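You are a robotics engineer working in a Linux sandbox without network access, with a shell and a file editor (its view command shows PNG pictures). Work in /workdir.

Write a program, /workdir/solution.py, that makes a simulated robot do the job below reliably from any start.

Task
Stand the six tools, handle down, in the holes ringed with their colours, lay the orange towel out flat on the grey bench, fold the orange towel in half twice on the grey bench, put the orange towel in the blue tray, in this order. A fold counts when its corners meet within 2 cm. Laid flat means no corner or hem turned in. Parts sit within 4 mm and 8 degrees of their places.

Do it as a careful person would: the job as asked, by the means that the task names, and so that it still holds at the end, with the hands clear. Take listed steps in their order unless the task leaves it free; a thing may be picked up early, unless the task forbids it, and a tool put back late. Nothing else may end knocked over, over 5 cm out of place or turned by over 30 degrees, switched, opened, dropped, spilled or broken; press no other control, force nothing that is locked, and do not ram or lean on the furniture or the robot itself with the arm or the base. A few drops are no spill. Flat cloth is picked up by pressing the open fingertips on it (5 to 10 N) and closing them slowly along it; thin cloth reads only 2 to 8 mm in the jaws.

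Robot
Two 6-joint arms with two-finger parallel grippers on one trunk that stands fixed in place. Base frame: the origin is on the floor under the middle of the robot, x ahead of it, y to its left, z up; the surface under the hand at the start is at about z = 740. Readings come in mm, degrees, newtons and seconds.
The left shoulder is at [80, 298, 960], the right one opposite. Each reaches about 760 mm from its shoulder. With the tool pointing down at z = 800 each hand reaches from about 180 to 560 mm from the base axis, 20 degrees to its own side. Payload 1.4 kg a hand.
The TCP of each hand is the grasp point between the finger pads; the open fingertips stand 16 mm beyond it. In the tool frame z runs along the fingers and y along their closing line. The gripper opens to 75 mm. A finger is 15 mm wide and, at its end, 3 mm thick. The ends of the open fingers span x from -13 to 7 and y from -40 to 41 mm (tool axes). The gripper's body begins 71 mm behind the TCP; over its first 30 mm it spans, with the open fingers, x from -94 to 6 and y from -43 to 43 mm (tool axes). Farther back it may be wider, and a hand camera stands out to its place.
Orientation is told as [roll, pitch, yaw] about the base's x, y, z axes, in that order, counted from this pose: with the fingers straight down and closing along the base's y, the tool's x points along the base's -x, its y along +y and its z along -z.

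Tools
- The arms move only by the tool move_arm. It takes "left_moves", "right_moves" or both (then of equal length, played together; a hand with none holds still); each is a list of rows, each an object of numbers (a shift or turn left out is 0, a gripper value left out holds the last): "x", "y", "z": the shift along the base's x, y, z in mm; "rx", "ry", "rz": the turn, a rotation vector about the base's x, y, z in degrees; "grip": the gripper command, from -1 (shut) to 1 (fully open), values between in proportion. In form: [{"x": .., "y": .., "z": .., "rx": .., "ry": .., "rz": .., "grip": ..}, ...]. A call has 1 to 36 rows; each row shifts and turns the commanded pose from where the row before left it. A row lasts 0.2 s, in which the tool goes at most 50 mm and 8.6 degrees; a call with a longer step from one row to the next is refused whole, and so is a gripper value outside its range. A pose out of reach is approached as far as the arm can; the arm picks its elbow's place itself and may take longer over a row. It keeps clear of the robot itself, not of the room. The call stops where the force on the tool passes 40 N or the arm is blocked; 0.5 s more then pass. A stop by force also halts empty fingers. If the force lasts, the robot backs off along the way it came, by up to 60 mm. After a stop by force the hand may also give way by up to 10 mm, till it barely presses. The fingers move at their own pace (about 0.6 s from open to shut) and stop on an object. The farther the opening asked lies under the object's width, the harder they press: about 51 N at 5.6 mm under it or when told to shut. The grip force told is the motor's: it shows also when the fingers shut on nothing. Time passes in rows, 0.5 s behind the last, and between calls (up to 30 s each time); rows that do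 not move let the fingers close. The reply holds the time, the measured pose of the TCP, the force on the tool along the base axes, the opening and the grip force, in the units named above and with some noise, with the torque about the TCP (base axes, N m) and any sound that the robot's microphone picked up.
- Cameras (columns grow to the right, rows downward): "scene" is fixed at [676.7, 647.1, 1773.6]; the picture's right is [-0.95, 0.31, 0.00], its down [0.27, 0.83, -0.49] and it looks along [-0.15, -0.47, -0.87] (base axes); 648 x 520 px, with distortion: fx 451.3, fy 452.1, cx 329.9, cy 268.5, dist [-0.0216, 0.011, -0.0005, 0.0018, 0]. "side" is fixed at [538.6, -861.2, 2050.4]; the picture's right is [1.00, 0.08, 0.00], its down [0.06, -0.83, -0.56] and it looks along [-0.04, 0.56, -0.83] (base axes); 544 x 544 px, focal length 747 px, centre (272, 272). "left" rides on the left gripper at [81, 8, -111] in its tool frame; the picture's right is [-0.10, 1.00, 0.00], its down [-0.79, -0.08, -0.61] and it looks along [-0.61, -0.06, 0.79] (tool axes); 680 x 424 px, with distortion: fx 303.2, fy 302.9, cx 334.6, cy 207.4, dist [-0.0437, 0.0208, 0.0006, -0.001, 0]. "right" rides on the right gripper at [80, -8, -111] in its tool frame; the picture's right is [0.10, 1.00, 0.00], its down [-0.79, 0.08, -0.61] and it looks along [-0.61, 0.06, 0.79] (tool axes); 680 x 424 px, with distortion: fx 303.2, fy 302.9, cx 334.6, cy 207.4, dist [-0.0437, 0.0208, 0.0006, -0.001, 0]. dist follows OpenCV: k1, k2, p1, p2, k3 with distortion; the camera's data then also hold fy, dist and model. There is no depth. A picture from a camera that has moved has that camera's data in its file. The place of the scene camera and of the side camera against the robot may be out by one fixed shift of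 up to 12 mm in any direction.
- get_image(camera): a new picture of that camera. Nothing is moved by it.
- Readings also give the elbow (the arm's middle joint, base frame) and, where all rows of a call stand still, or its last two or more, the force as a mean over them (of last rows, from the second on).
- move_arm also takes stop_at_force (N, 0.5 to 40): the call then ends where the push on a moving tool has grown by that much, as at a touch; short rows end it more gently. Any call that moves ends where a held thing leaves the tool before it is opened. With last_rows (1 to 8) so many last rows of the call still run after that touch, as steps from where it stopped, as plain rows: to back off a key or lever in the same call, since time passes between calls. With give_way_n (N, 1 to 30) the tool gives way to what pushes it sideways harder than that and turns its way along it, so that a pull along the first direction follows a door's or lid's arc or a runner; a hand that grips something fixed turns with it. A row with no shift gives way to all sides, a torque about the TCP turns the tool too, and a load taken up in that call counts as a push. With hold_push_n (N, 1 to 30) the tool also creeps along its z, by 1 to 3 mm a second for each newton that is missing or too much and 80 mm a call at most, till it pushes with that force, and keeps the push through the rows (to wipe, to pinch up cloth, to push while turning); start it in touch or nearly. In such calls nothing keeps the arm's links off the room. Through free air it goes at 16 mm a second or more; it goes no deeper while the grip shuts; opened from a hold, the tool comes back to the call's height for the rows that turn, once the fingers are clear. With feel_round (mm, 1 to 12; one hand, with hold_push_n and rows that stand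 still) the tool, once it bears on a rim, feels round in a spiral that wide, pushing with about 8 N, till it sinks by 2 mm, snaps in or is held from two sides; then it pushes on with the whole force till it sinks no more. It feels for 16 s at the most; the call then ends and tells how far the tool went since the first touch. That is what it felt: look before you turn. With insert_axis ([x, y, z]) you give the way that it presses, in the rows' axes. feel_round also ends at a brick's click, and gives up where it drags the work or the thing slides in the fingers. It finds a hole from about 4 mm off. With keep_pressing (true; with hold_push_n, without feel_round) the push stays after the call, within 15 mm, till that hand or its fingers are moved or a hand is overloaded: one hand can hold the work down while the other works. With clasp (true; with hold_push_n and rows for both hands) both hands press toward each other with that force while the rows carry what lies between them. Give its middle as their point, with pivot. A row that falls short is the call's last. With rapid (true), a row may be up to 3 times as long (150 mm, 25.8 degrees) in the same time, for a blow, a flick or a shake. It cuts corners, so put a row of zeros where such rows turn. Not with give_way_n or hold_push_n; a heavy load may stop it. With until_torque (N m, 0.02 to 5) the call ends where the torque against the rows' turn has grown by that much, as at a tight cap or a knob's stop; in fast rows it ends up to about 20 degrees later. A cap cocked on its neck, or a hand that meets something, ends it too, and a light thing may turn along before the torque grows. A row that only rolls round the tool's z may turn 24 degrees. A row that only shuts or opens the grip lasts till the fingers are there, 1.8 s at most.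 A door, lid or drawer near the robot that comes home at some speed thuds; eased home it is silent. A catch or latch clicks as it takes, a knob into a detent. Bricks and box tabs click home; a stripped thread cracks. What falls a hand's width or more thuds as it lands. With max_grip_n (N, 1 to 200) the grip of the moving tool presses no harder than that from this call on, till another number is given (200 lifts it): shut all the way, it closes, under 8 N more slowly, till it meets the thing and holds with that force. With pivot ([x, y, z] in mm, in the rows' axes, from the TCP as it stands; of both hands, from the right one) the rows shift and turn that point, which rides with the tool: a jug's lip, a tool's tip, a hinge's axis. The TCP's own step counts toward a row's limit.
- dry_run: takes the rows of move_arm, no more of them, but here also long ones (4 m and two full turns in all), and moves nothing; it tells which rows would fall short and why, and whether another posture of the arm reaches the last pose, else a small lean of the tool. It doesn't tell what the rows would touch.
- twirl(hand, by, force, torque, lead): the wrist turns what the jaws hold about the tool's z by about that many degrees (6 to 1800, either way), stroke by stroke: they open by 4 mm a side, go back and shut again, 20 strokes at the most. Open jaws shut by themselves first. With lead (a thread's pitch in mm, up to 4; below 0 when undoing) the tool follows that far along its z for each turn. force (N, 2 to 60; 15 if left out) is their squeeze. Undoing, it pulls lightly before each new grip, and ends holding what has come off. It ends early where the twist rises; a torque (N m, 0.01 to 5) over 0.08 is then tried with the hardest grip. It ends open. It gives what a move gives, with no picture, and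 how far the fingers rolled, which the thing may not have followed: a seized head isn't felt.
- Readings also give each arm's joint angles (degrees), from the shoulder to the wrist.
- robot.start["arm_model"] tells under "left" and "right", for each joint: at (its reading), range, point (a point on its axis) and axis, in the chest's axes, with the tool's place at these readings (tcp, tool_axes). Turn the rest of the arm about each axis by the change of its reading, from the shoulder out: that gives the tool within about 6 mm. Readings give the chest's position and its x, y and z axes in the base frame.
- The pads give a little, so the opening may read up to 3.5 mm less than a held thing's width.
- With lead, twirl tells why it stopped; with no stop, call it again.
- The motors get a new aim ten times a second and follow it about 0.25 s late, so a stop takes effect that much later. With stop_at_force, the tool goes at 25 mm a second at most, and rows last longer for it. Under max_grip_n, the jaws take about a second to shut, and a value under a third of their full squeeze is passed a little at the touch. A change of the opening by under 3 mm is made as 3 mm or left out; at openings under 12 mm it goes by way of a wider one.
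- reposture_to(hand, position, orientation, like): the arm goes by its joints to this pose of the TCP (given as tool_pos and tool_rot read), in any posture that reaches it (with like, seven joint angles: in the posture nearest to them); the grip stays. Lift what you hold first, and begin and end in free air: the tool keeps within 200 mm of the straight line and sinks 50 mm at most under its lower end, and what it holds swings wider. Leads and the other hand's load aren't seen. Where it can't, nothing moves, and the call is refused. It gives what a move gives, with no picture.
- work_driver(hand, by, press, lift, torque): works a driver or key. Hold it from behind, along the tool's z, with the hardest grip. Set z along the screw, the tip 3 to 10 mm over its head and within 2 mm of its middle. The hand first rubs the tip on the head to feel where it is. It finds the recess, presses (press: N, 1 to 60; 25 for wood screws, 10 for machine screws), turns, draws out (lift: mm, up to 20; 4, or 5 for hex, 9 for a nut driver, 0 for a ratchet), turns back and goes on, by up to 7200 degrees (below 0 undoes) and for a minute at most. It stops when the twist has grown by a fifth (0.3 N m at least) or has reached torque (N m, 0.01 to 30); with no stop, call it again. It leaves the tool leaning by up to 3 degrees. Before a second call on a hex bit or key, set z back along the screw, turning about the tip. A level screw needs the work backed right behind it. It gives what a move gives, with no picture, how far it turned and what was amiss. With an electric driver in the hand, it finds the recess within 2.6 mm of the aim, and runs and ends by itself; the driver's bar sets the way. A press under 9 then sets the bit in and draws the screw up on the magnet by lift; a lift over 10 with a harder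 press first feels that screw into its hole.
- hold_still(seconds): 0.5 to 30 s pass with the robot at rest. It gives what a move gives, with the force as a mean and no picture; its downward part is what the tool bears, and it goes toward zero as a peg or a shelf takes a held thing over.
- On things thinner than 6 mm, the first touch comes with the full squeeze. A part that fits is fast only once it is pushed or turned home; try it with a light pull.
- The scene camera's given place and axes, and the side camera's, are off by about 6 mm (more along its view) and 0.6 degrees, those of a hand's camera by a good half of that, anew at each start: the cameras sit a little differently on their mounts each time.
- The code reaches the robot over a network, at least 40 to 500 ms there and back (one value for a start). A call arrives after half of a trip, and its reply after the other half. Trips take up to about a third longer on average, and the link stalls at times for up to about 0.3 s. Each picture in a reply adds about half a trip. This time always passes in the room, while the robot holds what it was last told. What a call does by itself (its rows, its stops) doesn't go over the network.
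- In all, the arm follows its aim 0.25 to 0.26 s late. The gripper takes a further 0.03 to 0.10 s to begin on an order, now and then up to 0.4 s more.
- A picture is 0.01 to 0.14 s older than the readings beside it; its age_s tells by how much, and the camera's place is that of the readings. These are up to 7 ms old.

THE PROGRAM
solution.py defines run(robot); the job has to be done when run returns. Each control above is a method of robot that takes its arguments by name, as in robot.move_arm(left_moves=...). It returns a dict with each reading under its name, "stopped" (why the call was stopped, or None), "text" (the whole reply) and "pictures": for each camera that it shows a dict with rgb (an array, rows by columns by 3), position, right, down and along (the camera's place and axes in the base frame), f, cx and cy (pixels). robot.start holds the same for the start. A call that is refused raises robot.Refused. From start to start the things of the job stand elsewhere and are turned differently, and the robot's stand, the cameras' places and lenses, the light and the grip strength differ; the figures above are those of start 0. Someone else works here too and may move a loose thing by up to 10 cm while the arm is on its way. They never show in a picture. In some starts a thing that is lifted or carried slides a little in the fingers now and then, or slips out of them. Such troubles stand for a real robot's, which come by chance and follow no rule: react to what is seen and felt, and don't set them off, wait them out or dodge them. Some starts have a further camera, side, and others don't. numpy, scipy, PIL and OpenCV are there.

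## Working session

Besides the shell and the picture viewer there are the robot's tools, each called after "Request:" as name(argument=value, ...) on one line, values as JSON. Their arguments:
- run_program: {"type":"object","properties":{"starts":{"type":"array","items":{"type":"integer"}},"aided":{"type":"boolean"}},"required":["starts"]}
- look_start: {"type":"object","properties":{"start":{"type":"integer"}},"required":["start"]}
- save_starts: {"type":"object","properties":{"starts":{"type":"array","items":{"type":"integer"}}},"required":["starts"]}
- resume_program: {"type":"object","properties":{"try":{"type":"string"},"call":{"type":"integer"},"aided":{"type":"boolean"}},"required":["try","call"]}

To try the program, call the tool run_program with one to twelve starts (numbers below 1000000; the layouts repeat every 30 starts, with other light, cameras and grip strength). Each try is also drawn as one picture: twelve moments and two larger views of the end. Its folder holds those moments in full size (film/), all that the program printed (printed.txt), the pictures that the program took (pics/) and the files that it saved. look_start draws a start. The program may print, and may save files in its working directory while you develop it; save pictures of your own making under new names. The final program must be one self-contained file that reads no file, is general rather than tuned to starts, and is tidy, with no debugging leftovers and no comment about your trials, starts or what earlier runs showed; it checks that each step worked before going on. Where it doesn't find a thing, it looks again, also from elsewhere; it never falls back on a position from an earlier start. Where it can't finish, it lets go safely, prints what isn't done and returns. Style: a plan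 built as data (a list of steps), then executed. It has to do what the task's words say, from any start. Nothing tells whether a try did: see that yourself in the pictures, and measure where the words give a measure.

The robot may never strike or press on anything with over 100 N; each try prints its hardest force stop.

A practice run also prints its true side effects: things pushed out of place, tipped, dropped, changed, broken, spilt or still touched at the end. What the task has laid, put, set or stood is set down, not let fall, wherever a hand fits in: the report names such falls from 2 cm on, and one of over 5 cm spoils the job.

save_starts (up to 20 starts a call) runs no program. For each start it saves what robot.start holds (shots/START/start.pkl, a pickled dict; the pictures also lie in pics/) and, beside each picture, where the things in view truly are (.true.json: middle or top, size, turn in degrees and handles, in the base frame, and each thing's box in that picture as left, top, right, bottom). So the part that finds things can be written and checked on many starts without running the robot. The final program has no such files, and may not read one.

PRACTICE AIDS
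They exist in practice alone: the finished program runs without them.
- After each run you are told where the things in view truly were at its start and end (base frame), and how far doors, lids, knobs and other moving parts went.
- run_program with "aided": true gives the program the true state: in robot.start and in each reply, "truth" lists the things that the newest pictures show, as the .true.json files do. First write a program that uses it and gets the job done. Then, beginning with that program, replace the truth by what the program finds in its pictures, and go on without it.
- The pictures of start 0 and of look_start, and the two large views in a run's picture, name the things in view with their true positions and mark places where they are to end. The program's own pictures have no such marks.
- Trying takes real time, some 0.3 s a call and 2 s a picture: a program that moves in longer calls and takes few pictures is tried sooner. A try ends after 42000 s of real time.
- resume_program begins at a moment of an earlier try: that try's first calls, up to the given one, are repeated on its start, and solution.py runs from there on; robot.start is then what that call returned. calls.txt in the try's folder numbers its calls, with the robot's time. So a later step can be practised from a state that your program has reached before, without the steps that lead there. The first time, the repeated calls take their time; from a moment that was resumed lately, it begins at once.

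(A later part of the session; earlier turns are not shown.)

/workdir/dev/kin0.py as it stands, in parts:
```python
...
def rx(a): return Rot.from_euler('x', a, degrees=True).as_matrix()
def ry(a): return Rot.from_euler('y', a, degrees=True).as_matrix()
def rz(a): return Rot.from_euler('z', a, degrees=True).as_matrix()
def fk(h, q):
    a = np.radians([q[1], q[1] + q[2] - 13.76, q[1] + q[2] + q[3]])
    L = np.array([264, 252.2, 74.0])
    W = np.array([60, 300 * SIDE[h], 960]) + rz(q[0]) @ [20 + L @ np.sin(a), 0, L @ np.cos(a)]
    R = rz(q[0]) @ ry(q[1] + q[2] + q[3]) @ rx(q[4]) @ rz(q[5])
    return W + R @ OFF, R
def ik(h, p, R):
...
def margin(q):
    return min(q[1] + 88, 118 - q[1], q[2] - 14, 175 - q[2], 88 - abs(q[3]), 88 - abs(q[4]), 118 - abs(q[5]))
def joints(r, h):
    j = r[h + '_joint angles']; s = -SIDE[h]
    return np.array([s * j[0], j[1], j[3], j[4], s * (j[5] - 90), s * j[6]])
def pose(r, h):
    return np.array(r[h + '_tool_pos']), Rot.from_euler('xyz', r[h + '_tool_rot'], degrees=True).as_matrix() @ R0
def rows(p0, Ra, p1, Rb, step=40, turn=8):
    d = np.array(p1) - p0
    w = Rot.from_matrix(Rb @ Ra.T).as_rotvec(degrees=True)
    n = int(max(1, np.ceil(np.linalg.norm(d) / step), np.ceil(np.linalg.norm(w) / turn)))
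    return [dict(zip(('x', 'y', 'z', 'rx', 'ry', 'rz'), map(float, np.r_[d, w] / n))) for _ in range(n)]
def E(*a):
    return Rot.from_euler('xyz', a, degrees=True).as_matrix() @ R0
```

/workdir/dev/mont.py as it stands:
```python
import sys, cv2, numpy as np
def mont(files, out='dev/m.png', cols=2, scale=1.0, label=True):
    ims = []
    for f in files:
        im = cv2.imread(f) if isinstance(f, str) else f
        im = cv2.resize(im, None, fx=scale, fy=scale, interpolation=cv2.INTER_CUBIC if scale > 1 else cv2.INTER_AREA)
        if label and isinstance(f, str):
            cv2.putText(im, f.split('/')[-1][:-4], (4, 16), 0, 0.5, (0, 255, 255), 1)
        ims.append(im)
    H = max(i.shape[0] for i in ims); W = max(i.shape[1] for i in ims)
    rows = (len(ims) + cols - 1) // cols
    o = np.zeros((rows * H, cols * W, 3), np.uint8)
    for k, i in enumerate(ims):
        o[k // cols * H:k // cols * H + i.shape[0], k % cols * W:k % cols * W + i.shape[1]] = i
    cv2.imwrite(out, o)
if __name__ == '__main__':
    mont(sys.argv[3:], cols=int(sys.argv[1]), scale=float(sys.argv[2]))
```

Request:
run_program(starts=[0])

```text
start 0: the program ran to its end; ended at 162 s after 116 calls; force stops 0; side effects: none; picture: runs/003_start0/film.png
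truly, at the start (base frame, mm): tool stand middle [621.0, 271.0, 772.0], turned -84.0 degrees; red mop brush middle [337.0, 241.0, 770.0], turned 6.0 degrees; blue ball stylus middle [379.0, 248.0, 770.0], turned 6.0 degrees; yellow sponge stick middle [422.0, 252.0, 770.0], turned 6.0 degrees; green rubber shaper middle [465.0, 260.0, 770.0], turned 6.0 degrees; purple liner brush middle [508.0, 261.0, 770.0], turned 6.0 degrees; black hole punch middle [550.0, 266.0, 770.0], turned 6.0 degrees; orange towel middle [507.0, 21.0, 763.0], its own corners [[436.0, 70.0, 743.0], [503.0, -39.0, 745.0], [629.0, -75.0, 748.0], [480.0, 72.0, 772.0]], 28% lying open; grey bench top [530.0, 15.0, 740.0], turned -90.0 degrees; blue tray top [510.0, -268.0, 744.0], turned -87.0 degrees; tool board middle [486.0, 256.0, 754.0], turned -84.0 degrees; blue tray middle [510.0, -268.0, 755.0], turned -87.0 degrees
truly, at the end (base frame, mm): tool stand middle [621.0, 271.0, 772.0], turned -84.0 degrees; red mop brush middle [337.0, 241.0, 770.0], turned 6.0 degrees; blue ball stylus middle [379.0, 248.0, 770.0], turned 6.0 degrees; yellow sponge stick middle [422.0, 252.0, 770.0], turned 6.0 degrees; green rubber shaper middle [465.0, 260.0, 770.0], turned 6.0 degrees; purple liner brush middle [508.0, 261.0, 770.0], turned 6.0 degrees; black hole punch middle [550.0, 266.0, 770.0], turned 6.0 degrees; orange towel middle [507.0, 21.0, 763.0], its own corners [[436.0, 70.0, 743.0], [503.0, -39.0, 745.0], [629.0, -75.0, 748.0], [480.0, 72.0, 772.0]], 28% lying open; grey bench top [530.0, 15.0, 740.0], turned -90.0 degrees; blue tray top [510.0, -268.0, 744.0], turned -87.0 degrees; tool board middle [486.0, 256.0, 754.0], turned -84.0 degrees; blue tray middle [510.0, -268.0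, 755.0], turned -87.0 degrees
q [-0.2  2.3 -0.8  1.1 -1.5  1.5] fk [-0.3 -0.1  0. ] F [ 4.6  0.8 -0.2] 
hold 121.3 dp [ -2.4   2.7 -11.1] dq [-0.2  2.3 -0.9  1.  -1.   1.3] fk [ 0.1 -0.3 -0.1] F [3.2 0.2 0.4] 
rand 122.9 dp [ 3.1 -6.1  3.6] dq [ 0.2 -1.5  2.  -2.9  2.1 -1.4] fk [-0.1  0.3 -0. ] F [-4.9 -0.3 -0.9] 
hold 124.7 dp [ 0.8 -2.6  3.2] dq [ 0.1 -1.6  2.1 -2.3  1.1 -0.8] fk [ 0.1 -0.3  0.5] F [-5.7 -0.1 -1.5] 
rand 126.6 dp [  7.3   8.5 -15.6] dq [ 0.2  1.4  1.4 -3.3 -2.2 -1.8] fk [ 0.3 -0.2 -0. ] F [-0.8  0.5 -1. ] 
hold 128.4 dp [  1.6   4.8 -15.6] dq [ 0.3  1.4  1.3 -1.6 -1.  -0.6] fk [-0.2 -0.3 -0.2] F [-0.3 -0.3 -1.4] 
rand 130.2 dp [-5.6 -7.6  4.5] dq [-0.2 -1.2 -0.   1.4  3.3  2.4] fk [-0.4 -0.2 -0. ] F [ 0.1 -1.3  0.4] 
hold 132.1 dp [-3.1 -3.5  6.4] dq [-0.2 -1.1 -0.1  1.   1.1  0.6] fk [-0.1  0.1 -0. ] F [0.  0.3 1.8] 
rand 133.9 dp [-2.4  7.8 -7.7] dq [ 0.3  1.1 -0.1  1.2 -2.  -1.8] fk [ 0.2 -0.   0.4] F [ 3.2 -0.8  1.6] 
hold 135.8 dp [-1.5  6.1 -7.1] dq [ 0.4  1.  -0.1  0.8 -1.2 -0.8] fk [-0.1 -0.2 -0.3] F [ 3.4 -0.6  0.8] 
rand 137.6 dp [-2.9 -2.7  0.3] dq [-0.1 -1.3  1.9 -2.   1.7  2.4] fk [-0.4 -0.3 -0.5] F [-4.3  1.3 -1. ] 
hold 139.4 dp [-2.8 -2.2  0.6] dq [ 0.  -1.3  1.8 -1.7  1.3  1. ] fk [ 0.  -0.3 -0. ] F [-2.8  0.8 -0.5] 
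rand 141.3 dp [ 1.5  3.6 -0.4] dq [-0.3 -1.5  2.  -2.9 -2.  -1.5] fk [-0.  -0.5  0. ] F [-2.7 -2.  -1.5] 
hold 143.2 dp [-1.2  0.4 -0.3] dq [-0.4 -1.5  1.9 -1.9 -1.4 -1.2] fk [0.5 0.2 0.2] F [-3.5 -2.1 -1.3] 
rand 144.6 dp [ 2.3 -1.6  5.4] dq [ 0.2 -1.7  1.5 -2.   1.6  1.4] fk [0.2 0.1 0. ] F [-4.7  0.5 -2.5] 
hold 146.5 dp [-0.  -0.7  5.2] dq [ 0.2 -1.6  1.2 -1.3  1.   1. ] fk [-0.2  0.1 -0.3] F [-4.3 -0.4 -1.6] 
rand 148.1 dp [ -4.7  -5.7 -11.2] dq [ 0.1  1.6 -1.2  3.1  2.7  0.4] fk [-0.1  0.2 -0.1] F [ 3.5 -1.1  1.1] 
hold 149.9 dp [-1.4 -2.  -7.9] dq [ 0.1  1.4 -0.8  1.5  1.1  0.4] fk [ 0.  -0.3  0.3] F [3.6 0.1 1.1] 
rand 151.8 dp [ 2.5  2.8 -9. ] dq [-0.5  0.9  1.3 -2.3 -2.5 -2.9] fk [-0.3  0.2 -0.4] F [ 0.6 -0.1 -2.7] 
hold 153.6 dp [ -0.4  -0.3 -10.3] dq [-0.4  0.9  1.2 -1.2 -1.  -1. ] fk [ 0.  -0.1  0.4] F [ 0.3 -0.6 -3.7] 
rand 155.7 dp [2.7 0.8 5.4] dq [ 0.3 -1.7  2.3 -2.9  1.4  2.5] fk [ 0.2  0.4 -0.2] F [-4.6  0.1 -1.4] 
hold 157.6 dp [-0.3  0.6  4.4] dq [ 0.3 -1.6  2.1 -1.9  0.9  1.1] fk [-0.1 -0.3 -0.3] F [-5.2  0.3 -1.5] 
rand 160.3 dp [ 9.4  5.9 -4.2] dq [ 0.   1.2 -0.8 -2.  -1.5 -2.3] fk [0.1 0.3 0. ] F [2.3 0.2 1.1] 
hold 162.1 dp [ 6.1  5.2 -3.5] dq [ 0.2  1.2 -0.8 -0.9 -1.  -0.4] fk [ 0.1 -0.1  0. ] F [2.9 0.  0.5]
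```

```bash
cd /workdir; head -92 runs/003_start0/printed.txt | sed 's/ fk \[[^]]*\]//'
```

```text
go 1.5 dp [-9.1  2.   8.5] dq [ 0.7 -1.4 -0.6  3.2  1.4  1.1] F [0.  0.  1.8] 
hold 4.3 dp [-1.8  1.6  9.6] dq [ 0.7 -1.4 -0.6  1.5  1.3  1.1] F [0.  0.  1.4] 
step[2, 0, 0] 5.4 dp [-3.9  1.4  6.8] dq [ 0.6 -1.3 -0.1  1.3  1.3  1.1] F [-1.1  1.2  0.6] 
step[2, 0, 0] 6.4 dp [-6.2  1.4  5. ] dq [ 0.6 -1.4  0.4  1.3  1.2  1. ] F [-1.1  0.8  1.2] 
step[2, 0, 0] 7.5 dp [-8.5  1.4  3.4] dq [ 0.5 -1.5  0.9  1.2  1.2  0.9] F [-2.5  1.9 -0.6] 
step[2, 0, 0] 8.5 dp [-10.7   1.3   0.9] dq [ 0.4 -1.5  1.4  1.1  1.1  0.8] F [-2.9  0.  -0.6] 
step[2, 0, 0] 9.5 dp [-9.2  0.9  1.2] dq [ 0.4 -1.3  1.1  1.   1.2  0.8] F [-3.7  1.2  0.1] 
step[2, 0, 0] 10.6 dp [-10.1   0.7  -0.3] dq [ 0.3 -1.2  1.3  0.9  1.1  0.7] F [-3.8  0.4 -1.2] 
step[-3, 0, 0] 11.6 dp [-7.   0.5 -0.2] dq [ 0.4 -0.6  0.6  1.   1.1  0.9] F [-1.5  0.5 -0.4] 
step[-3, 0, 0] 12.7 dp [-4.1  0.4 -0.1] dq [ 0.4 -0.  -0.1  1.1  1.1  0.8] F [1.1 1.2 0.8] 
step[-3, 0, 0] 13.7 dp [-1.4  0.4 -0.4] dq [ 0.5  0.6 -0.7  1.2  1.1  0.9] F [ 3.  -0.1  0.7] 
step[-3, 0, 0] 14.8 dp [-2.1  0.7 -3.6] dq [ 0.6  1.1 -0.7  1.2  1.2  0.9] F [2.4 1.4 0.4] 
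step[-3, 0, 0] 15.8 dp [-2.5  0.4 -5.7] dq [ 0.5  1.5 -0.6  1.1  1.2  0.9] F [4.3 0.4 0.8] 
step[-3, 0, 0] 16.8 dp [-3.1  0.7 -6. ] dq [ 0.5  1.4 -0.5  1.1  1.2  1. ] F [ 3.8 -0.3  0.5] 
step[-3, 0, 0] 17.9 dp [-2.7  0.5 -4.9] dq [ 0.5  1.4 -0.7  1.2  1.2  1. ] F [3.4 0.2 0.4] 
step[-3, 0, 0] 18.9 dp [-2.5  0.5 -5. ] dq [ 0.5  1.4 -0.7  1.2  1.2  1. ] F [3.7 0.4 0.3] 
step[-3, 0, 0] 20.0 dp [-2.1  0.2 -4.9] dq [ 0.5  1.5 -0.8  1.2  1.2  0.9] F [ 4.  -0.6  1. ] 
step[-3, 0, 0] 21.0 dp [-0.9 -0.1 -3.3] dq [ 0.4  1.4 -1.   1.2  1.1  0.9] F [3.9 1.  0.1] 
step[-3, 0, 0] 22.1 dp [-2.5 -0.7 -3.9] dq [ 0.3  1.3 -0.8  1.3  1.1  0.8] F [2.8 0.2 1.3] 
step[-3, 0, 0] 23.1 dp [-2.3 -0.2 -4.6] dq [ 0.4  1.5 -0.8  1.2  1.2  0.9] F [ 3.8  0.1 -0.4] 
step[0, 3, 0] 24.1 dp [-2.8 -1.7 -3.9] dq [ 0.1  1.3 -0.7  1.3  1.   0.4] F [3.2 0.1 0.2] 
step[0, 3, 0] 25.2 dp [-3.2 -3.3 -4.6] dq [-0.2  1.3 -0.6  1.1  0.8 -0.1] F [ 3.2 -1.3  1. ] 
step[0, 3, 0] 26.2 dp [-2.8 -3.1 -4.4] dq [-0.2  1.4 -0.7  1.2  0.6 -0.6] F [ 2.5 -0.3  0.2] 
step[0, 3, 0] 27.2 dp [-2.5 -3.1 -4. ] dq [-0.3  1.3 -0.7  1.2  0.4 -0.9] F [ 4.4 -1.9  1.6] 
step[0, 3, 0] 28.3 dp [-2.  -2.3 -4. ] dq [-0.2  1.4 -0.9  1.2  0.2 -0.8] F [ 4.1 -1.   0.3] 
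step[0, 3, 0] 29.3 dp [-2.1 -1.8 -3. ] dq [-0.2  1.1 -0.8  1.2  0.1 -0.8] F [ 4.  -0.6 -0.3] 
step[0, -3, 0] 30.4 dp [-2.3  0.3 -3.3] dq [ 0.2  1.1 -0.6  1.1  0.3 -0.1] F [2.5 0.1 0.1] 
step[0, -3, 0] 31.4 dp [-2.6  1.9 -3.2] dq [ 0.5  1.1 -0.7  1.3  0.4  0.3] F [3.5 0.2 0.2] 
step[0, -3, 0] 32.5 dp [-2.9  2.  -3.2] dq [ 0.5  1.  -0.6  1.2  0.6  0.8] F [ 1.7 -0.6  1.2] 
step[0, -3, 0] 33.5 dp [-3.1  1.2 -3.2] dq [ 0.4  0.9 -0.4  1.1  0.7  1. ] F [ 2.6 -0.3  1.3] 
step[0, -3, 0] 34.5 dp [-3.6  1.7 -3.5] dq [ 0.6  0.8 -0.3  1.1  1.   1.1] F [2.2 1.2 0.4] 
step[0, -3, 0] 35.6 dp [-4.3  0.  -3.1] dq [ 0.4  0.7 -0.2  1.1  1.2  0.9] F [1.8 0.9 1. ] 
step[0, -3, 0] 36.6 dp [-4.5 -0.4 -3.3] dq [ 0.3  0.6 -0.1  1.   1.1  0.9] F [ 1.4  0.  -0.5] 
step[0, -3, 0] 37.6 dp [-5.1 -0.2 -3.2] dq [0.3 0.4 0.1 1.  1.2 0.9] F [ 1.9  1.4 -0.9] 
step[0, -3, 0] 38.7 dp [-5.5 -0.1 -3.1] dq [0.3 0.3 0.2 1.  1.1 0.8] F [-0.1  0.7 -0.1] 
step[0, -3, 0] 39.7 dp [-5.9 -0.5 -3.2] dq [0.2 0.3 0.3 0.9 1.2 0.8] F [0.1 0.7 0.2] 
step[0, 0, 3] 40.8 dp [-5.8 -0.5 -6.1] dq [0.2 0.4 0.8 0.1 1.1 0.7] F [-0.9  0.4 -1.3] 
step[0, 0, 3] 41.9 dp [-5.6 -0.4 -8.8] dq [ 0.2  0.6  1.2 -0.5  1.1  0.7] F [-1.   0.6 -2. ] 
step[0, 0, 3] 42.9 dp [ -4.3  -0.7 -10.4] dq [ 0.2  0.7  1.5 -1.2  1.2  0.7] F [-0.6  0.9 -2.3] 
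step[0, 0, 3] 44.0 dp [-0.8 -1.1 -9.6] dq [ 0.3  1.   1.1 -1.6  1.2  0.7] F [-1.  -0.3 -1.1] 
step[0, 0, 3] 45.0 dp [ -2.2  -0.6 -11.4] dq [ 0.3  1.1  1.4 -1.5  1.1  0.7] F [ 0.  -0.8 -1.4] 
step[0, 0, 3] 46.0 dp [ -1.4  -0.6 -11.5] dq [ 0.3  1.2  1.2 -1.5  1.2  0.7] F [-0.2  0.2 -1.5] 
step[0, 0, -3] 47.1 dp [-2.  -0.8 -8.6] dq [ 0.3  1.   0.7 -0.8  1.2  0.7] F [ 1.1  0.  -1.4] 
step[0, 0, -3] 48.1 dp [-1.9 -0.7 -5.6] dq [ 0.3  0.9  0.2 -0.1  1.2  0.7] F [ 0.7  0.1 -0.8] 
step[0, 0, -3] 49.2 dp [-1.8 -0.6 -2.7] dq [ 0.3  0.7 -0.3  0.6  1.2  0.7] F [ 1.2  0.2 -0.1] 
step[0, 0, -3] 50.2 dp [-1.9 -1.   0.2] dq [ 0.3  0.5 -0.8  1.3  1.2  0.8] F [ 2.7 -0.1  1.6] 
step[0, 0, -3] 51.2 dp [-1.4 -1.2  2.6] dq [ 0.2  0.3 -1.1  1.6  1.1  0.7] F [1.8 0.5 0.3] 
step[0, 0, -3] 52.3 dp [-2.1 -1.2  2.3] dq [ 0.2  0.2 -0.9  1.5  1.1  0.7] F [1.4 0.  1.5] 
step[0, 0, -3] 53.3 dp [-1.1 -1.4  4.1] dq [ 0.2 -0.  -1.1  1.6  1.1  0.7] F [ 2.5 -0.4  0.7] 
step[0, 0, -3] 54.4 dp [-2.1 -1.3  3.9] dq [ 0.2 -0.2 -0.8  1.6  1.1  0.7] F [ 1.2 -0.1  1.3] 
step[0, 0, -3] 55.4 dp [-1.  -1.4  6.1] dq [ 0.2 -0.5 -0.9  1.6  1.1  0.6] F [0.5 1.  1.8] 
step[0, 0, -3] 56.5 dp [-0.4 -1.6  7. ] dq [ 0.2 -0.7 -0.9  1.4  1.1  0.7] F [-0.1  0.5  1.2] 
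joint0 5 57.6 dp [-1.2 -2.3  5.3] dq [-0.2 -0.7 -0.5  1.1  0.6  0.7] F [-0.4 -0.1  1.4] 
hold 59.5 dp [-1.  -2.1  5.2] dq [-0.1 -0.7 -0.5  1.1  0.7  0.7] F [ 0.5 -0.1  1.1] 
joint0 -10 60.7 dp [-0.   0.8  5. ] dq [ 0.5 -0.8 -0.3  0.6  0.8  0.7] F [-0.3 -0.2  0.3] 
hold 62.5 dp [-0.1  0.5  4.9] dq [ 0.4 -0.8 -0.2  0.6  0.8  0.7] F [-0.7  0.1  0.9] 
joint0 5 63.6 dp [-0.6 -1.5  4.8] dq [-0.  -0.8 -0.2  0.6  0.7  0.7] F [-1.8  0.  -1. ] 
hold 65.4 dp [-0.6 -1.2  4.7] dq [ 0.  -0.7 -0.3  0.7  0.7  0.7] F [-1.5  0.4 -0.5] 
joint1 5 66.5 dp [-1.7 -1.   6.2] dq [ 0.  -1.3  0.1  0.7  0.6  0.6] F [-0.3 -0.5  1.2] 
hold 68.3 dp [-1.8 -0.8  6. ] dq [ 0.1 -1.4  0.2  0.6  0.6  0.7] F [-0.4 -0.9  1.9] 
joint1 -10 69.5 dp [-4.1 -0.8 -5.7] dq [0.  0.8 0.1 0.6 0.7 0.7] F [ 0.1 -0.2 -1.4] 
hold 71.3 dp [-4.  -0.8 -5.5] dq [0.  0.7 0.2 0.5 0.7 0.7] F [ 1.2 -0.1 -0.6] 
joint1 5 72.4 dp [-2.7 -1.7  2.9] dq [-0.1 -0.7  0.1  0.6  0.6  0.6] F [-0.9  0.3 -0.3] 
hold 74.2 dp [-2.7 -1.9  2.9] dq [-0.2 -0.7  0.1  0.6  0.6  0.6] F [-1.6  0.1 -0.2] 
joint2 5 75.2 dp [ 4.7 -2.7  7.8] dq [-0.1 -0.7 -1.1  0.7  0.6  0.7] F [0.3 0.7 1.2] 
hold 77.1 dp [ 4.4 -2.7  7.6] dq [-0.1 -0.7 -1.   0.6  0.6  0.6] F [0.4 0.3 1.2] 
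joint2 -10 78.3 dp [-10.5  -0.2  -4.9] dq [-0.1 -0.8  1.7  0.4  0.8  0.6] F [-2.2  0.8 -0.4] 
hold 80.2 dp [-10.1  -0.3  -4.6] dq [-0.1 -0.7  1.5  0.5  0.7  0.5] F [-2.1  1.3 -2.1] 
joint2 5 81.2 dp [ 0.3 -2.9  5. ] dq [-0.2 -0.7 -0.3  0.4  0.6  0.4] F [ 0.4 -0.5 -0.2] 
hold 83.0 dp [-0.2 -2.6  4.4] dq [-0.2 -0.7 -0.2  0.4  0.7  0.4] F [ 1.9 -0.8  1.1] 
joint3 5 84.1 dp [ 9.5 -4.2  5.1] dq [-0.2 -0.6 -0.2 -1.9  0.6  0.5] F [0.5 0.3 0.1] 
hold 85.9 dp [ 6.5 -3.7  4.5] dq [-0.2 -0.6 -0.2 -1.2  0.6  0.4] F [0.7 0.9 0.6] 
joint3 -10 87.1 dp [-8.8 -0.8  2.2] dq [-0.1 -0.7 -0.2  2.5  0.7  0.4] F [-0.4  0.3  0.3] 
hold 89.0 dp [-5.9 -1.2  2.7] dq [-0.1 -0.7 -0.2  1.7  0.7  0.4] F [-0.5  0.3  0.5] 
joint3 5 90.0 dp [ 8.4 -4.   5.6] dq [-0.1 -0.7 -0.1 -1.9  0.7  0.4] F [-0.8  0.4  0.2] 
hold 91.8 dp [ 6.9 -3.4  5.2] dq [-0.1 -0.7 -0.1 -1.5  0.6  0.4] F [-0.3 -0.3  1. ] 
joint4 5 92.9 dp [7.8 3.4 5. ] dq [-0.1 -0.7 -0.2 -1.2 -1.8  0.4] F [-0.1 -0.5  0.4] 
hold 94.7 dp [7.3 1.3 4.8] dq [-0.  -0.6 -0.2 -1.2 -0.8  0.5] F [-0.7 -0.1  0.6] 
joint4 -10 95.9 dp [ 5.  -6.8  4.5] dq [ 0.  -0.7 -0.1 -1.1  2.2  0.4] F [-1.8 -0.3 -0.5] 
hold 97.8 dp [ 5.  -4.1  4.6] dq [-0.1 -0.7 -0.1 -1.   1.1  0.4] F [-2.3 -0.6 -0.6] 
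joint4 5 98.8 dp [6.3 3.9 4.7] dq [ 0.1 -0.7 -0.1 -1.1 -1.5  0.4] F [-0.7  0.6 -0.1] 
hold 100.6 dp [6.  2.2 4.9] dq [ 0.1 -0.7 -0.1 -1.  -0.9  0.5] F [-0.9 -0.1 -0.9] 
joint5 5 101.7 dp [5.9 1.  4.6] dq [ 0.1 -0.6 -0.1 -1.  -0.9 -1.4] F [-0.6 -1.1  0.5] 
hold 103.5 dp [5.8 1.5 4.6] dq [ 0.1 -0.6 -0.1 -0.9 -0.9 -0.7] F [-0.5 -0.2  0. ] 
joint5 -10 104.8 dp [5.9 3.2 4.5] dq [ 0.1 -0.6 -0.2 -1.  -0.8  2.1] F [-1.8 -0.3  0.1] 
hold 106.6 dp [6.  2.4 4.6] dq [ 0.  -0.6 -0.2 -0.9 -0.9  1.1] F [-0.9 -0.2  0. ] 
joint5 5 107.6 dp [5.9 0.  4.5] dq [-0.1 -0.6 -0.2 -0.9 -0.9 -1.5] F [-0.6 -0.6 -0.5] 
hold 109.5 dp [5.7 0.7 4.8] dq [-0.  -0.6 -0.1 -0.9 -0.8 -0.8] F [-0.5  0.  -0.2] 
rand 111.1 dp [3.4 5.8 4.5] dq [-0.1 -2.   2.1 -2.7 -2.   2.1] F [-4.5  0.1 -1.1] 
hold 112.9 dp [0.2 3.  5.4] dq [-0.1 -2.   1.9 -1.8 -1.2  1. ] F [-5.7  0.  -1.1] 
rand 115.4 dp [ -0.3  -7.  -13.9] dq [-0.1  2.  -0.6  0.4  1.7 -2.1] F [ 6.4 -1.4  0.7] 
hold 117.2 dp [  0.2  -4.3 -13. ] dq [-0.   1.9 -0.5  0.3  1.3 -0.5] F [ 4.2 -1.3  0.8] 
```

```bash
cd /workdir; cat dev/kin0.py - > solution.py <<'EOF'

CAMP = np.array([80, 0, -111.])
def run(robot):
    np.set_printoptions(precision=1, suppress=True, linewidth=200)
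    r = robot.start
    T = {o['name']: o for o in r['truth']}
    B = np.array(T['tool board']['centre']); yaw = T['tool board']['yaw'] + 90
    cmd = {h: pose(r, h) for h in ('left', 'right')}
    log = []
    def go(h, p, R, grip=None):
        qa, qb = ik(h, *cmd[h]), ik(h, p, R)
        n = int(max(np.abs(qb - qa).max() / 6, np.linalg.norm(p - cmd[h][0]) / 35, np.linalg.norm(Rot.from_matrix(R @ cmd[h][1].T).as_rotvec(degrees=True)) / 6.5)) + 1
        rs = []
        for k in range(1, n + 1):
            nx = fk(h, qa + (qb - qa) * k / n)
            rs += rows(*cmd[h], *nx, 49, 8.5); cmd[h] = nx
        if grip is not None: rs[0]['grip'] = grip
        rs += [{}] * 5
        while rs:
            r = robot.move_arm(**{h + '_moves': rs[:36]}); rs = rs[36:]
        return r
    def shot(h, r):
        p = robot.get_image(camera=h)['pictures'][h]
        print(h, r['t'], joints(r, h), joints(r, h) - ik(h, *cmd[h]), r['stopped'])
        log.append((h, ik(h, *cmd[h]), {k: v for k, v in r.items() if k != 'truth'}, p))
    rng = np.random.default_rng(int(B[0]))
    def view(h, tgt, dist, yawr, pitchr, rollr):
        for k in range(5000):
            R = rz(rng.uniform(*yawr)) @ ry(180 + rng.uniform(*pitchr)) @ rx(rng.uniform(*rollr))
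            d = R @ np.array([-0.43, 0, 0.9])
            p = tgt - d * rng.uniform(*dist) - R @ CAMP
            q = ik(h, p, R)
            if margin(q) > 6 and p[2] > 860 and (p + R @ CAMP)[2] > 900 and p[0] > 230 and (h == 'left' or p[1] < 130) and (h == 'right' or p[1] > 80): return p, R
        print('no view')
        return cmd[h]
    go('right', np.array([300, -250, 980.]), E(0, -15, 0))
    for k in range(22):
        tgt = B + rz(yaw) @ [rng.uniform(0, 100), rng.uniform(-30, 30), 10]
        yr = (-30, 30) if k < 10 else (50, 110) if k < 17 else (-110, -50)
        shot('left', go('left', *view('left', tgt, (230, 380), yr, (-35, 25), (-20, 20)), grip=1 if k % 3 else 0.1))
    for k, y in enumerate((-60, 0, 60)):
        tgt = B + rz(yaw) @ [135, y, 38]
        R = rz(yaw) @ ry(180 - 15)
        p = tgt + [0, 0, 45] + rz(yaw) @ [25, 0, 0]
        if margin(ik('left', p, R)) < 3: R = rz(yaw) @ ry(180 - 35)
        shot('left', go('left', p, R, grip=1))
    shot('left', go('left', np.array([250, 450, 1000.]), E(0, -20, 30), grip=-1))
    for k in range(12):
        tgt = B + rz(yaw) @ [rng.uniform(-50, 50), rng.uniform(-60, 0), 10]
        shot('right', go('right', *view('right', tgt, (280, 480), (0, 90), (-35, 15), (-20, 20)), grip=1 if k % 3 else -1))
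    pics = {c: robot.get_image(camera=c)['pictures'][c] for c in robot.start['pictures'] if c in ('scene', 'side')}
    pickle.dump((T, log, pics), open('log.pkl', 'wb'))
EOF
```

```text
(no output)
```

Request:
run_program(starts=[0,2,7], aided=true)

```text
start 0: the program ran to its end; ended at 156 s after 79 calls; force stops 0; side effects: none; picture: runs/004_start0/film.png
truly, at the start (base frame, mm): tool stand middle [621.0, 271.0, 772.0], turned -84.0 degrees; red mop brush middle [337.0, 241.0, 770.0], turned 6.0 degrees; blue ball stylus middle [379.0, 248.0, 770.0], turned 6.0 degrees; yellow sponge stick middle [422.0, 252.0, 770.0], turned 6.0 degrees; green rubber shaper middle [465.0, 260.0, 770.0], turned 6.0 degrees; purple liner brush middle [508.0, 261.0, 770.0], turned 6.0 degrees; black hole punch middle [550.0, 266.0, 770.0], turned 6.0 degrees; orange towel middle [507.0, 21.0, 763.0], its own corners [[436.0, 70.0, 743.0], [503.0, -39.0, 745.0], [629.0, -75.0, 748.0], [480.0, 72.0, 772.0]], 28% lying open; grey bench top [530.0, 15.0, 740.0], turned -90.0 degrees; blue tray top [510.0, -268.0, 744.0], turned -87.0 degrees; tool board middle [486.0, 256.0, 754.0], turned -84.0 degrees; blue tray middle [510.0, -268.0, 755.0], turned -87.0 degrees
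truly, at the end (base frame, mm): tool stand middle [621.0, 271.0, 772.0], turned -84.0 degrees; red mop brush middle [337.0, 241.0, 770.0], turned 6.0 degrees; blue ball stylus middle [379.0, 248.0, 770.0], turned 6.0 degrees; yellow sponge stick middle [422.0, 252.0, 770.0], turned 6.0 degrees; green rubber shaper middle [465.0, 260.0, 770.0], turned 6.0 degrees; purple liner brush middle [508.0, 261.0, 770.0], turned 6.0 degrees; black hole punch middle [550.0, 266.0, 770.0], turned 6.0 degrees; orange towel middle [507.0, 21.0, 763.0], its own corners [[436.0, 70.0, 743.0], [503.0, -39.0, 745.0], [629.0, -75.0, 748.0], [480.0, 72.0, 772.0]], 28% lying open; grey bench top [530.0, 15.0, 740.0], turned -90.0 degrees; blue tray top [510.0, -268.0, 744.0], turned -87.0 degrees; tool board middle [486.0, 256.0, 754.0], turned -84.0 degrees; blue tray middle [510.0, -268.0, 755.0], turned -87.0 degrees
112.9  36.2 -18.6  -2.5] [ 0.4  1.2  1.  -1.   1.3 -0.8] None
left 44.1 [ -6.7  39.4  76.4  48.2 -11.4   8. ] [-0.3 -1.6  1.9 -1.8 -1.2 -1. ] None
left 49.6 [  0.1  32.3  82.4  48.5   8.3 -79.7] [-0.5  1.8 -0.9 -0.8 -1.3  1.2] None
left 52.6 [  9.1  28.8  92.4  45.8  23.6 -86. ] [-0.1  1.9 -0.9  1.6 -1.3  0.8] None
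left 55.9 [  -3.6   17.3  102.9   45.6    3.5 -110.1] [ 0.2  1.5 -0.7 -0.9  1.1  1.2] None
left 59.7 [  6.4  29.6  76.7  60.8  20.  -74.8] [-0.2 -1.7  1.5 -1.4 -1.4 -0.7] None
left 63.9 [-19.1   8.6 123.9  21.6 -14.1 -63. ] [ 0.2  1.  -0.5  1.6  1.  -0.7] None
left 67.4 [-18.7  30.2  92.4  47.7 -23.6 -95. ] [-0.3 -1.9  1.9 -1.5  1.1  1. ] None
left 71.5 [ 13.7  25.9  89.   61.1  25.  -63.3] [-0.4  1.3  1.4 -1.7 -1.3 -1.4] None
left 79.2 [ 9.5 35.  76.8 60.2 21.6 93.2] [ 0.3 -1.7  1.7  1.2  1.2 -0.8] None
left 82.7 [-11.3  46.5  53.4  74.7  -6.1  97.2] [-0.1 -2.   1.7 -1.6  1.3 -1. ] None
left 86.2 [-5.2 30.  81.2 54.1 -5.5 80.9] [-0.1  1.6 -0.9  1.5 -1.1  0.9] None
left 89.5 [-14.2  26.5  93.1  48.9 -18.9  95.7] [ 0.3  1.7 -0.8  1.5  1.3 -0.7] None
left 93.7 [ 6.2 32.3 65.6 69.7  7.7 69.6] [-0.2 -1.6  1.3 -1.4 -1.2  0.9] None
left 98.8 [ -9.9  58.8  50.9  36.9  -8.1 -12.4] [ 0.  -1.3  0.   1.8  1.   0.8] None
left 101.6 [-3.7 58.1 58.5 31.8 -6.8 -9. ] [-0.1  2.5 -1.   1.6 -1.3 -1.1] None
left 104.3 [ 3.2 55.8 62.6 29.7 -2.9 -3.4] [ 0.3  2.2 -0.7  1.6 -1.1 -0.8] None
left 109.3 [ 38.5 -14.8 112.3  61.2   2.1   7.6] [-0.4  0.4 -0.7 -1.2 -0.9 -0.7] None
right 114.0 [58.8 49.6 42.5 66.2 14.5 11.2] [-0.1 -0.8  0.6 -1.2 -1.4  0.9] None
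right 117.8 [ 35.4  43.5  61.5  57.4 -22.2 -25.9] [ 0.   2.1 -1.   1.2  1.2  1.1] None
right 121.9 [ 49.4  43.5  55.1  60.8 -11.   21.6] [-0.1  0.8  2.  -1.6 -1.1 -0.8] None
right 126.7 [ 24.   42.2  57.9  64.2 -30.5 -46.2] [ 0.   2.6 -1.2 -1.1  1.1  0.9] None
right 131.2 [46.1 27.9 94.7 24.5 -7.3 12. ] [-0.6  1.9 -0.8  1.9 -1.4 -1.3] None
right 134.6 [47.1 44.9 69.1 30.3 -1.7 10.6] [-0.7 -1.7  1.3 -1.3 -1.4  0.6] None
right 137.9 [57.5 32.6 69.  56.9  6.9  7.3] [-0.2  1.   0.2 -1.6 -1.   1.1] None
right 141.4 [44.4 54.6 40.9 56.3 -5.4 -0.1] [ 0.  -1.9  2.2 -2.1  1.2  1.1] None
right 144.6 [ 44.   54.9  48.   50.2 -10.1 -20.9] [ 0.3  2.5 -1.3  1.6  1.2  1. ] None
right 147.7 [ 31.9  44.9  57.3  54.  -23.9 -40.1] [-0.2  1.9 -0.7 -0.8  1.1  0.9] None
right 151.1 [ 52.5  45.3  56.9  53.3   3.  -33.1] [ 0.2 -1.   0.4  0.6 -1.1 -0.9] None
right 154.2 [ 38.6  48.8  43.2  63.7 -16.3 -33.2] [-0.  -1.8  1.8 -1.5  1.1 -0.8] None

start 2: the program ran to its end; ended at 126 s after 79 calls; force stops 0; side effects: none; picture: runs/004_start2/film.png
truly, at the start (base frame, mm): tool stand middle [532.0, 247.0, 772.0], turned -93.0 degrees; red mop brush middle [247.0, 266.0, 770.0], turned -3.0 degrees; blue ball stylus middle [290.0, 266.0, 770.0], turned -3.0 degrees; yellow sponge stick middle [333.0, 262.0, 770.0], turned -3.0 degrees; green rubber shaper middle [376.0, 263.0, 770.0], turned -3.0 degrees; purple liner brush middle [419.0, 257.0, 770.0], turned -3.0 degrees; black hole punch middle [462.0, 254.0, 770.0], turned -3.0 degrees; orange towel middle [509.0, -77.0, 762.0], its own corners [[435.0, -31.0, 743.0], [503.0, -139.0, 745.0], [628.0, -175.0, 747.0], [494.0, -16.0, 764.0]], 30% lying open; grey bench top [530.0, -85.0, 740.0], turned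 -90.0 degrees; blue tray top [507.0, -406.0, 744.0], turned -92.0 degrees; tool board middle [396.0, 255.0, 754.0], turned -93.0 degrees
truly, at the end (base frame, mm): tool stand middle [532.0, 247.0, 772.0], turned -93.0 degrees; red mop brush middle [247.0, 266.0, 770.0], turned -3.0 degrees; blue ball stylus middle [290.0, 266.0, 770.0], turned -3.0 degrees; yellow sponge stick middle [333.0, 262.0, 770.0], turned -3.0 degrees; green rubber shaper middle [376.0, 263.0, 770.0], turned -3.0 degrees; purple liner brush middle [419.0, 257.0, 770.0], turned -3.0 degrees; black hole punch middle [462.0, 254.0, 770.0], turned -3.0 degrees; orange towel middle [509.0, -77.0, 762.0], its own corners [[435.0, -31.0, 743.0], [503.0, -139.0, 745.0], [628.0, -175.0, 747.0], [494.0, -16.0, 764.0]], 30% lying open; grey bench top [530.0, -85.0, 740.0], turned -90.0 degrees; blue tray top [507.0, -406.0, 744.0], turned -92.0 degrees; tool board middle [396.0, 255.0, 754.0], turned -93.0 degrees
-33.1] [ 0.5  1.1 -0.7  0.9  1.1  0.8] None
left 36.0 [-14.1  30.9  86.1  58.3 -15.5  -3. ] [ 0.3 -1.3  1.2 -1.1  1.1 -0.7] None
left 40.1 [-17.7  25.2  82.6  71.3  -7.3 -67.6] [ 0.3  1.5  1.7 -1.5 -1.1  1. ] None
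left 43.0 [-21.3  21.2 107.9  44.2 -18.3 -99.2] [ 0.5  1.7 -0.6  0.9  1.1  0.9] None
left 46.0 [  4.1  43.   75.2  79.7   8.8 -84.1] [-0.1 -1.3  1.  -1.1 -1.1 -0.6] None
left 49.3 [-29.4   8.1 115.5  51.3 -18.8 -97.6] [ 0.3  1.3 -0.6  0.9  1.3  0.9] None
left 52.0 [-18.2  13.3 115.7  40.2 -20.8 -71.3] [-0.3 -1.2  0.9  1.3  1.  -0.8] None
left 55.0 [-27.8  32.   75.7  77.7 -20.5 -86.7] [ 0.4 -1.4  1.3 -1.3 -0.1  0.8] None
left 58.9 [-27.8 -11.  134.3  40.5 -20.5 -83.1] [-0.6  1.3 -1.   1.3 -1.2 -0.9] None
left 66.0 [ -2.8  11.4 111.   48.3   2.3  73.9] [-0.3 -1.3  1.8 -1.5 -1.  -0.7] None
left 68.7 [ 21.1  24.9  95.1  64.1  31.9 102.3] [ 0.  -1.5  1.6 -1.1 -1.  -0.5] None
left 72.3 [ -7.7  20.4 108.6  42.8   7.5  44. ] [ 0.2  1.6 -0.9  1.1  1.   0.6] None
left 75.0 [ -7.4  13.4 108.4  48.7   5.6  67.4] [-0.2  1.5  1.  -0.8  1.2 -0.8] None
left 77.7 [-11.6  22.4  82.5  75.   -4.5  42. ] [ 0.4 -1.5  1.4 -1.3  1.2  0.9] None
left 81.1 [-12.3  53.4  57.7  55.2  -3.4  -8.6] [ 0.7 -1.4  1.6  0.9 -0.8  1. ] None
left 83.2 [-5.7 53.4 58.7 53.7 -1.6 -3.5] [ 0.4  0.7 -1.4  1.5 -0.8 -0.5] None
left 85.3 [ 1.1 53.3 59.  53.6  0.1  3. ] [ 0.3  0.5 -1.   1.3 -0.9 -0.6] None
left 89.3 [ 38.7 -14.4 112.2  61.4   2.    8. ] [-0.2  0.8 -0.8 -1.  -1.  -0.3] None
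right 93.4 [ 57.3  23.6  94.1  32.4   2.2 -17.1] [-0.2 -0.9  1.   1.4 -1.   0.5] None
right 95.7 [ 60.5  21.6  88.8  45.4   8.7 -24.1] [-0.2  1.7  0.9 -1.  -0.8  0.9] None
right 98.6 [ 57.4  41.6  56.1  62.4   8.6 -19.6] [ 0.5 -1.1  0.6 -0.8  1.  -0.6] None
right 101.0 [ 50.1  46.9  49.   69.  -14.4 -14.4] [ 0.2 -1.4  1.2 -1.2  1.1 -0.7] None
right 104.2 [56.8 44.5 55.4 62.2  4.  21.6] [-0.3  1.8 -0.3  0.8 -1.1 -0.7] None
right 107.5 [51.  13.2 99.3 40.5 -2.5  4.9] [ 0.4  1.6 -0.9  1.3  0.9  0.8] None
right 110.5 [55.9 40.6 65.  51.6 -9.   5.1] [-0.2 -1.5  1.2 -1.2  1.2  0.7] None
right 113.2 [ 42.9  27.3  92.   34.  -20.3 -16. ] [ 0.1  1.6 -0.6  1.3  1.2  0.5] None
right 116.3 [ 45.7  45.6  57.1  59.5 -18.7 -23.9] [-0.2 -1.9  1.9 -1.8 -0.8  0.8] None
right 120.2 [ 50.1   7.5 116.6  21.1 -12.7   8.8] [-0.2  1.4 -1.   1.4 -0.8 -0.6] None
right 122.8 [ 54.7  10.5  94.6  45.7  -2.8 -13. ] [-0.4 -1.1  1.4 -1.5 -0.9  0.6] None
right 125.9 [ 47.3  41.5  53.6  66.1  -6.3 -22.1] [ 0.2 -1.9  2.  -1.7  0.9  0.8] None

start 7: the program ran to its end; ended at 142 s after 79 calls; force stops 0; side effects: none; picture: runs/004_start7/film.png
truly, at the start (base frame, mm): tool stand middle [581.0, 291.0, 772.0], turned -82.0 degrees; red mop brush middle [298.0, 252.0, 770.0], turned 8.0 degrees; blue ball stylus middle [340.0, 260.0, 770.0], turned 8.0 degrees; yellow sponge stick middle [383.0, 266.0, 770.0], turned 8.0 degrees; green rubber shaper middle [425.0, 275.0, 770.0], turned 8.0 degrees; purple liner brush middle [468.0, 278.0, 770.0], turned 8.0 degrees; black hole punch middle [511.0, 283.0, 770.0], turned 8.0 degrees; orange towel middle [459.0, -27.0, 762.0], its own corners [[385.0, 19.0, 743.0], [453.0, -89.0, 745.0], [578.0, -125.0, 747.0], [444.0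, 34.0, 764.0]], 30% lying open; grey bench top [480.0, -35.0, 740.0], turned -90.0 degrees; blue tray top [352.0, -332.0, 744.0], turned -99.0 degrees; tool board middle [446.0, 272.0, 754.0], turned -82.0 degrees; blue tray middle [352.0, -332.0, 755.0], turned -99.0 degrees
truly, at the end (base frame, mm): tool stand middle [581.0, 291.0, 772.0], turned -82.0 degrees; red mop brush middle [298.0, 252.0, 770.0], turned 8.0 degrees; blue ball stylus middle [340.0, 260.0, 770.0], turned 8.0 degrees; yellow sponge stick middle [383.0, 266.0, 770.0], turned 8.0 degrees; green rubber shaper middle [425.0, 275.0, 770.0], turned 8.0 degrees; purple liner brush middle [468.0, 278.0, 770.0], turned 8.0 degrees; black hole punch middle [511.0, 283.0, 770.0], turned 8.0 degrees; orange towel middle [459.0, -27.0, 762.0], its own corners [[385.0, 19.0, 743.0], [453.0, -89.0, 745.0], [578.0, -125.0, 747.0], [444.0, 34.0, 764.0]], 30% lying open; grey bench top [480.0, -35.0, 740.0], turned -90.0 degrees; blue tray top [352.0, -332.0, 744.0], turned -99.0 degrees; tool board middle [446.0, 272.0, 754.0], turned -82.0 degrees
4 30.6 75.7 72.4 -7.9 14.1] [-0.5 -1.5  1.7 -1.1 -0.3 -1.2] None
left 36.7 [ -6.3  -6.5 135.7  25.   -0.8   2.6] [-0.2  1.1 -1.   1.4 -0.9  1.1] None
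left 41.2 [  3.6  38.1  82.   49.1   8.3 -67.4] [-0.4 -1.7  1.5 -1.3 -1.3  1. ] None
left 43.7 [ 11.2  38.2  82.   60.3  22.2 -53.7] [-0.3 -1.6  0.6 -1.2 -1.4 -0.9] None
left 47.5 [-22.5  17.8 110.4  34.4 -27.  -70. ] [ 0.2  1.9 -1.1  0.8  1.2  0.9] None
left 51.0 [ -6.7  38.1  65.3  72.2  -9.8 -91.3] [-0.2 -1.3  1.1 -0.8 -1.2  0.8] None
left 53.5 [-13.   36.6  77.7  66.9 -16.7 -87.2] [ 0.1  2.  -1.3  1.   1.1 -1.1] None
left 56.8 [ 10.1  15.1 116.9  36.1  10.9 -82.5] [-0.3  1.6 -1.1  1.2 -1.3 -1. ] None
left 60.0 [  3.4  28.3  83.7  57.5   7.8 -66.5] [ 0.5 -1.5  1.5 -0.8  1.  -0.8] None
left 67.5 [17.  36.  69.5 79.4 20.1 98. ] [-0.4 -1.4  1.  -0.9 -1.2 -1.1] None
left 71.0 [ 28.9  17.9 114.   41.8  36.7 101.6] [-0.2  1.9 -1.4  1.6 -1.1 -0.8] None
left 73.7 [ 23.1   6.9 109.1  55.2  21.5 111.3] [ 0.8  1.1  1.3 -0.9  1.5 -0.7] None
left 76.9 [29.2 32.2 74.2 79.6 26.2 90.6] [-0.1 -1.1  0.9 -0.5 -1.   1.3] None
left 80.6 [-12.3  30.1  91.4  56.9 -15.   80.1] [-0.   2.1 -0.8  0.7  1.3  1. ] None
left 85.9 [ -8.7  47.1  73.4  26.3 -10.4 -12.6] [-0.2 -1.3  0.7  1.3 -1.1  1. ] None
left 88.2 [-1.4 46.9 78.2 22.5 -6.7 -8.9] [ 0.3  1.8 -0.6  1.  -1.2 -1. ] None
left 92.0 [ 5.5 70.5 24.6 69.  -1.6 -3.1] [-0.2 -0.1 -1.1  0.3 -1.  -0.9] None
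left 96.9 [ 38.7 -14.4 111.9  63.7   2.1   7.7] [-0.2  0.8 -1.1  1.3 -0.9 -0.6] None
right 100.8 [ 50.7  19.7 104.4  21.8 -11.   10.3] [-0.2 -1.1  0.8  1.9  1.   0.9] None
right 103.5 [50.6 19.6 94.2 38.  -4.9  7.4] [-0.3  1.3  0.8 -1.1 -0.8  0.8] None
right 106.8 [ 53.   46.4  53.1  54.1   2.7 -26.9] [-0.7 -1.1  0.4 -0.7 -1.1  0.5] None
right 109.4 [ 53.   48.7  40.1  69.7  -4.9 -21.9] [-0.7 -0.8 -0.1 -0.8  0.8 -1. ] None
right 113.1 [ 47.2  25.3  89.8  39.8  -8.8 -33.3] [ 0.4  2.  -0.8  1.4  0.7  0.8] None
right 117.0 [67.3 24.8 90.1 36.8 13.8 23.4] [-0.5  1.6 -1.   1.3 -1.3 -0.9] None
right 121.5 [ 32.1  43.3  51.4  72.7 -30.1 -49.8] [ 0.3 -2.   2.1 -2.3  0.9  0.9] None
right 124.3 [ 43.9  36.5  62.   58.  -12.5 -31.8] [ 0.   1.6 -0.7  1.5 -1.  -0.6] None
right 128.4 [51.9 31.4 85.4 34.3 -2.3 31.6] [-0.4  1.9 -0.9  1.6 -1.  -0.8] None
right 133.2 [ 32.5  31.8  76.3  47.8 -24.2 -46.5] [ 0.6 -0.   1.  -1.3  1.   1.1] None
right 138.1 [65.2 23.6 80.4 47.9  7.6 38.9] [-0.   1.4 -0.4 -0.1 -0.9 -0.7] None
right 141.6 [55.9 23.9 90.  32.1  4.9 -3.1] [ 0.5 -0.7 -0.6  1.2  0.9  0.9] None
```

```bash
cd /workdir; python3 - <<'EOF'
import pickle,sys,cv2
sys.path.insert(0,'dev')
from mont import mont
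T,log,pics=pickle.load(open('runs/004_start2/log.pkl','rb'))
ims=[log[i][3]['rgb'][...,::-1].copy() for i in (23,24,11,18)]
mont(ims,cols=2,scale=1.4)
EOF
```

```text
(no output)
```

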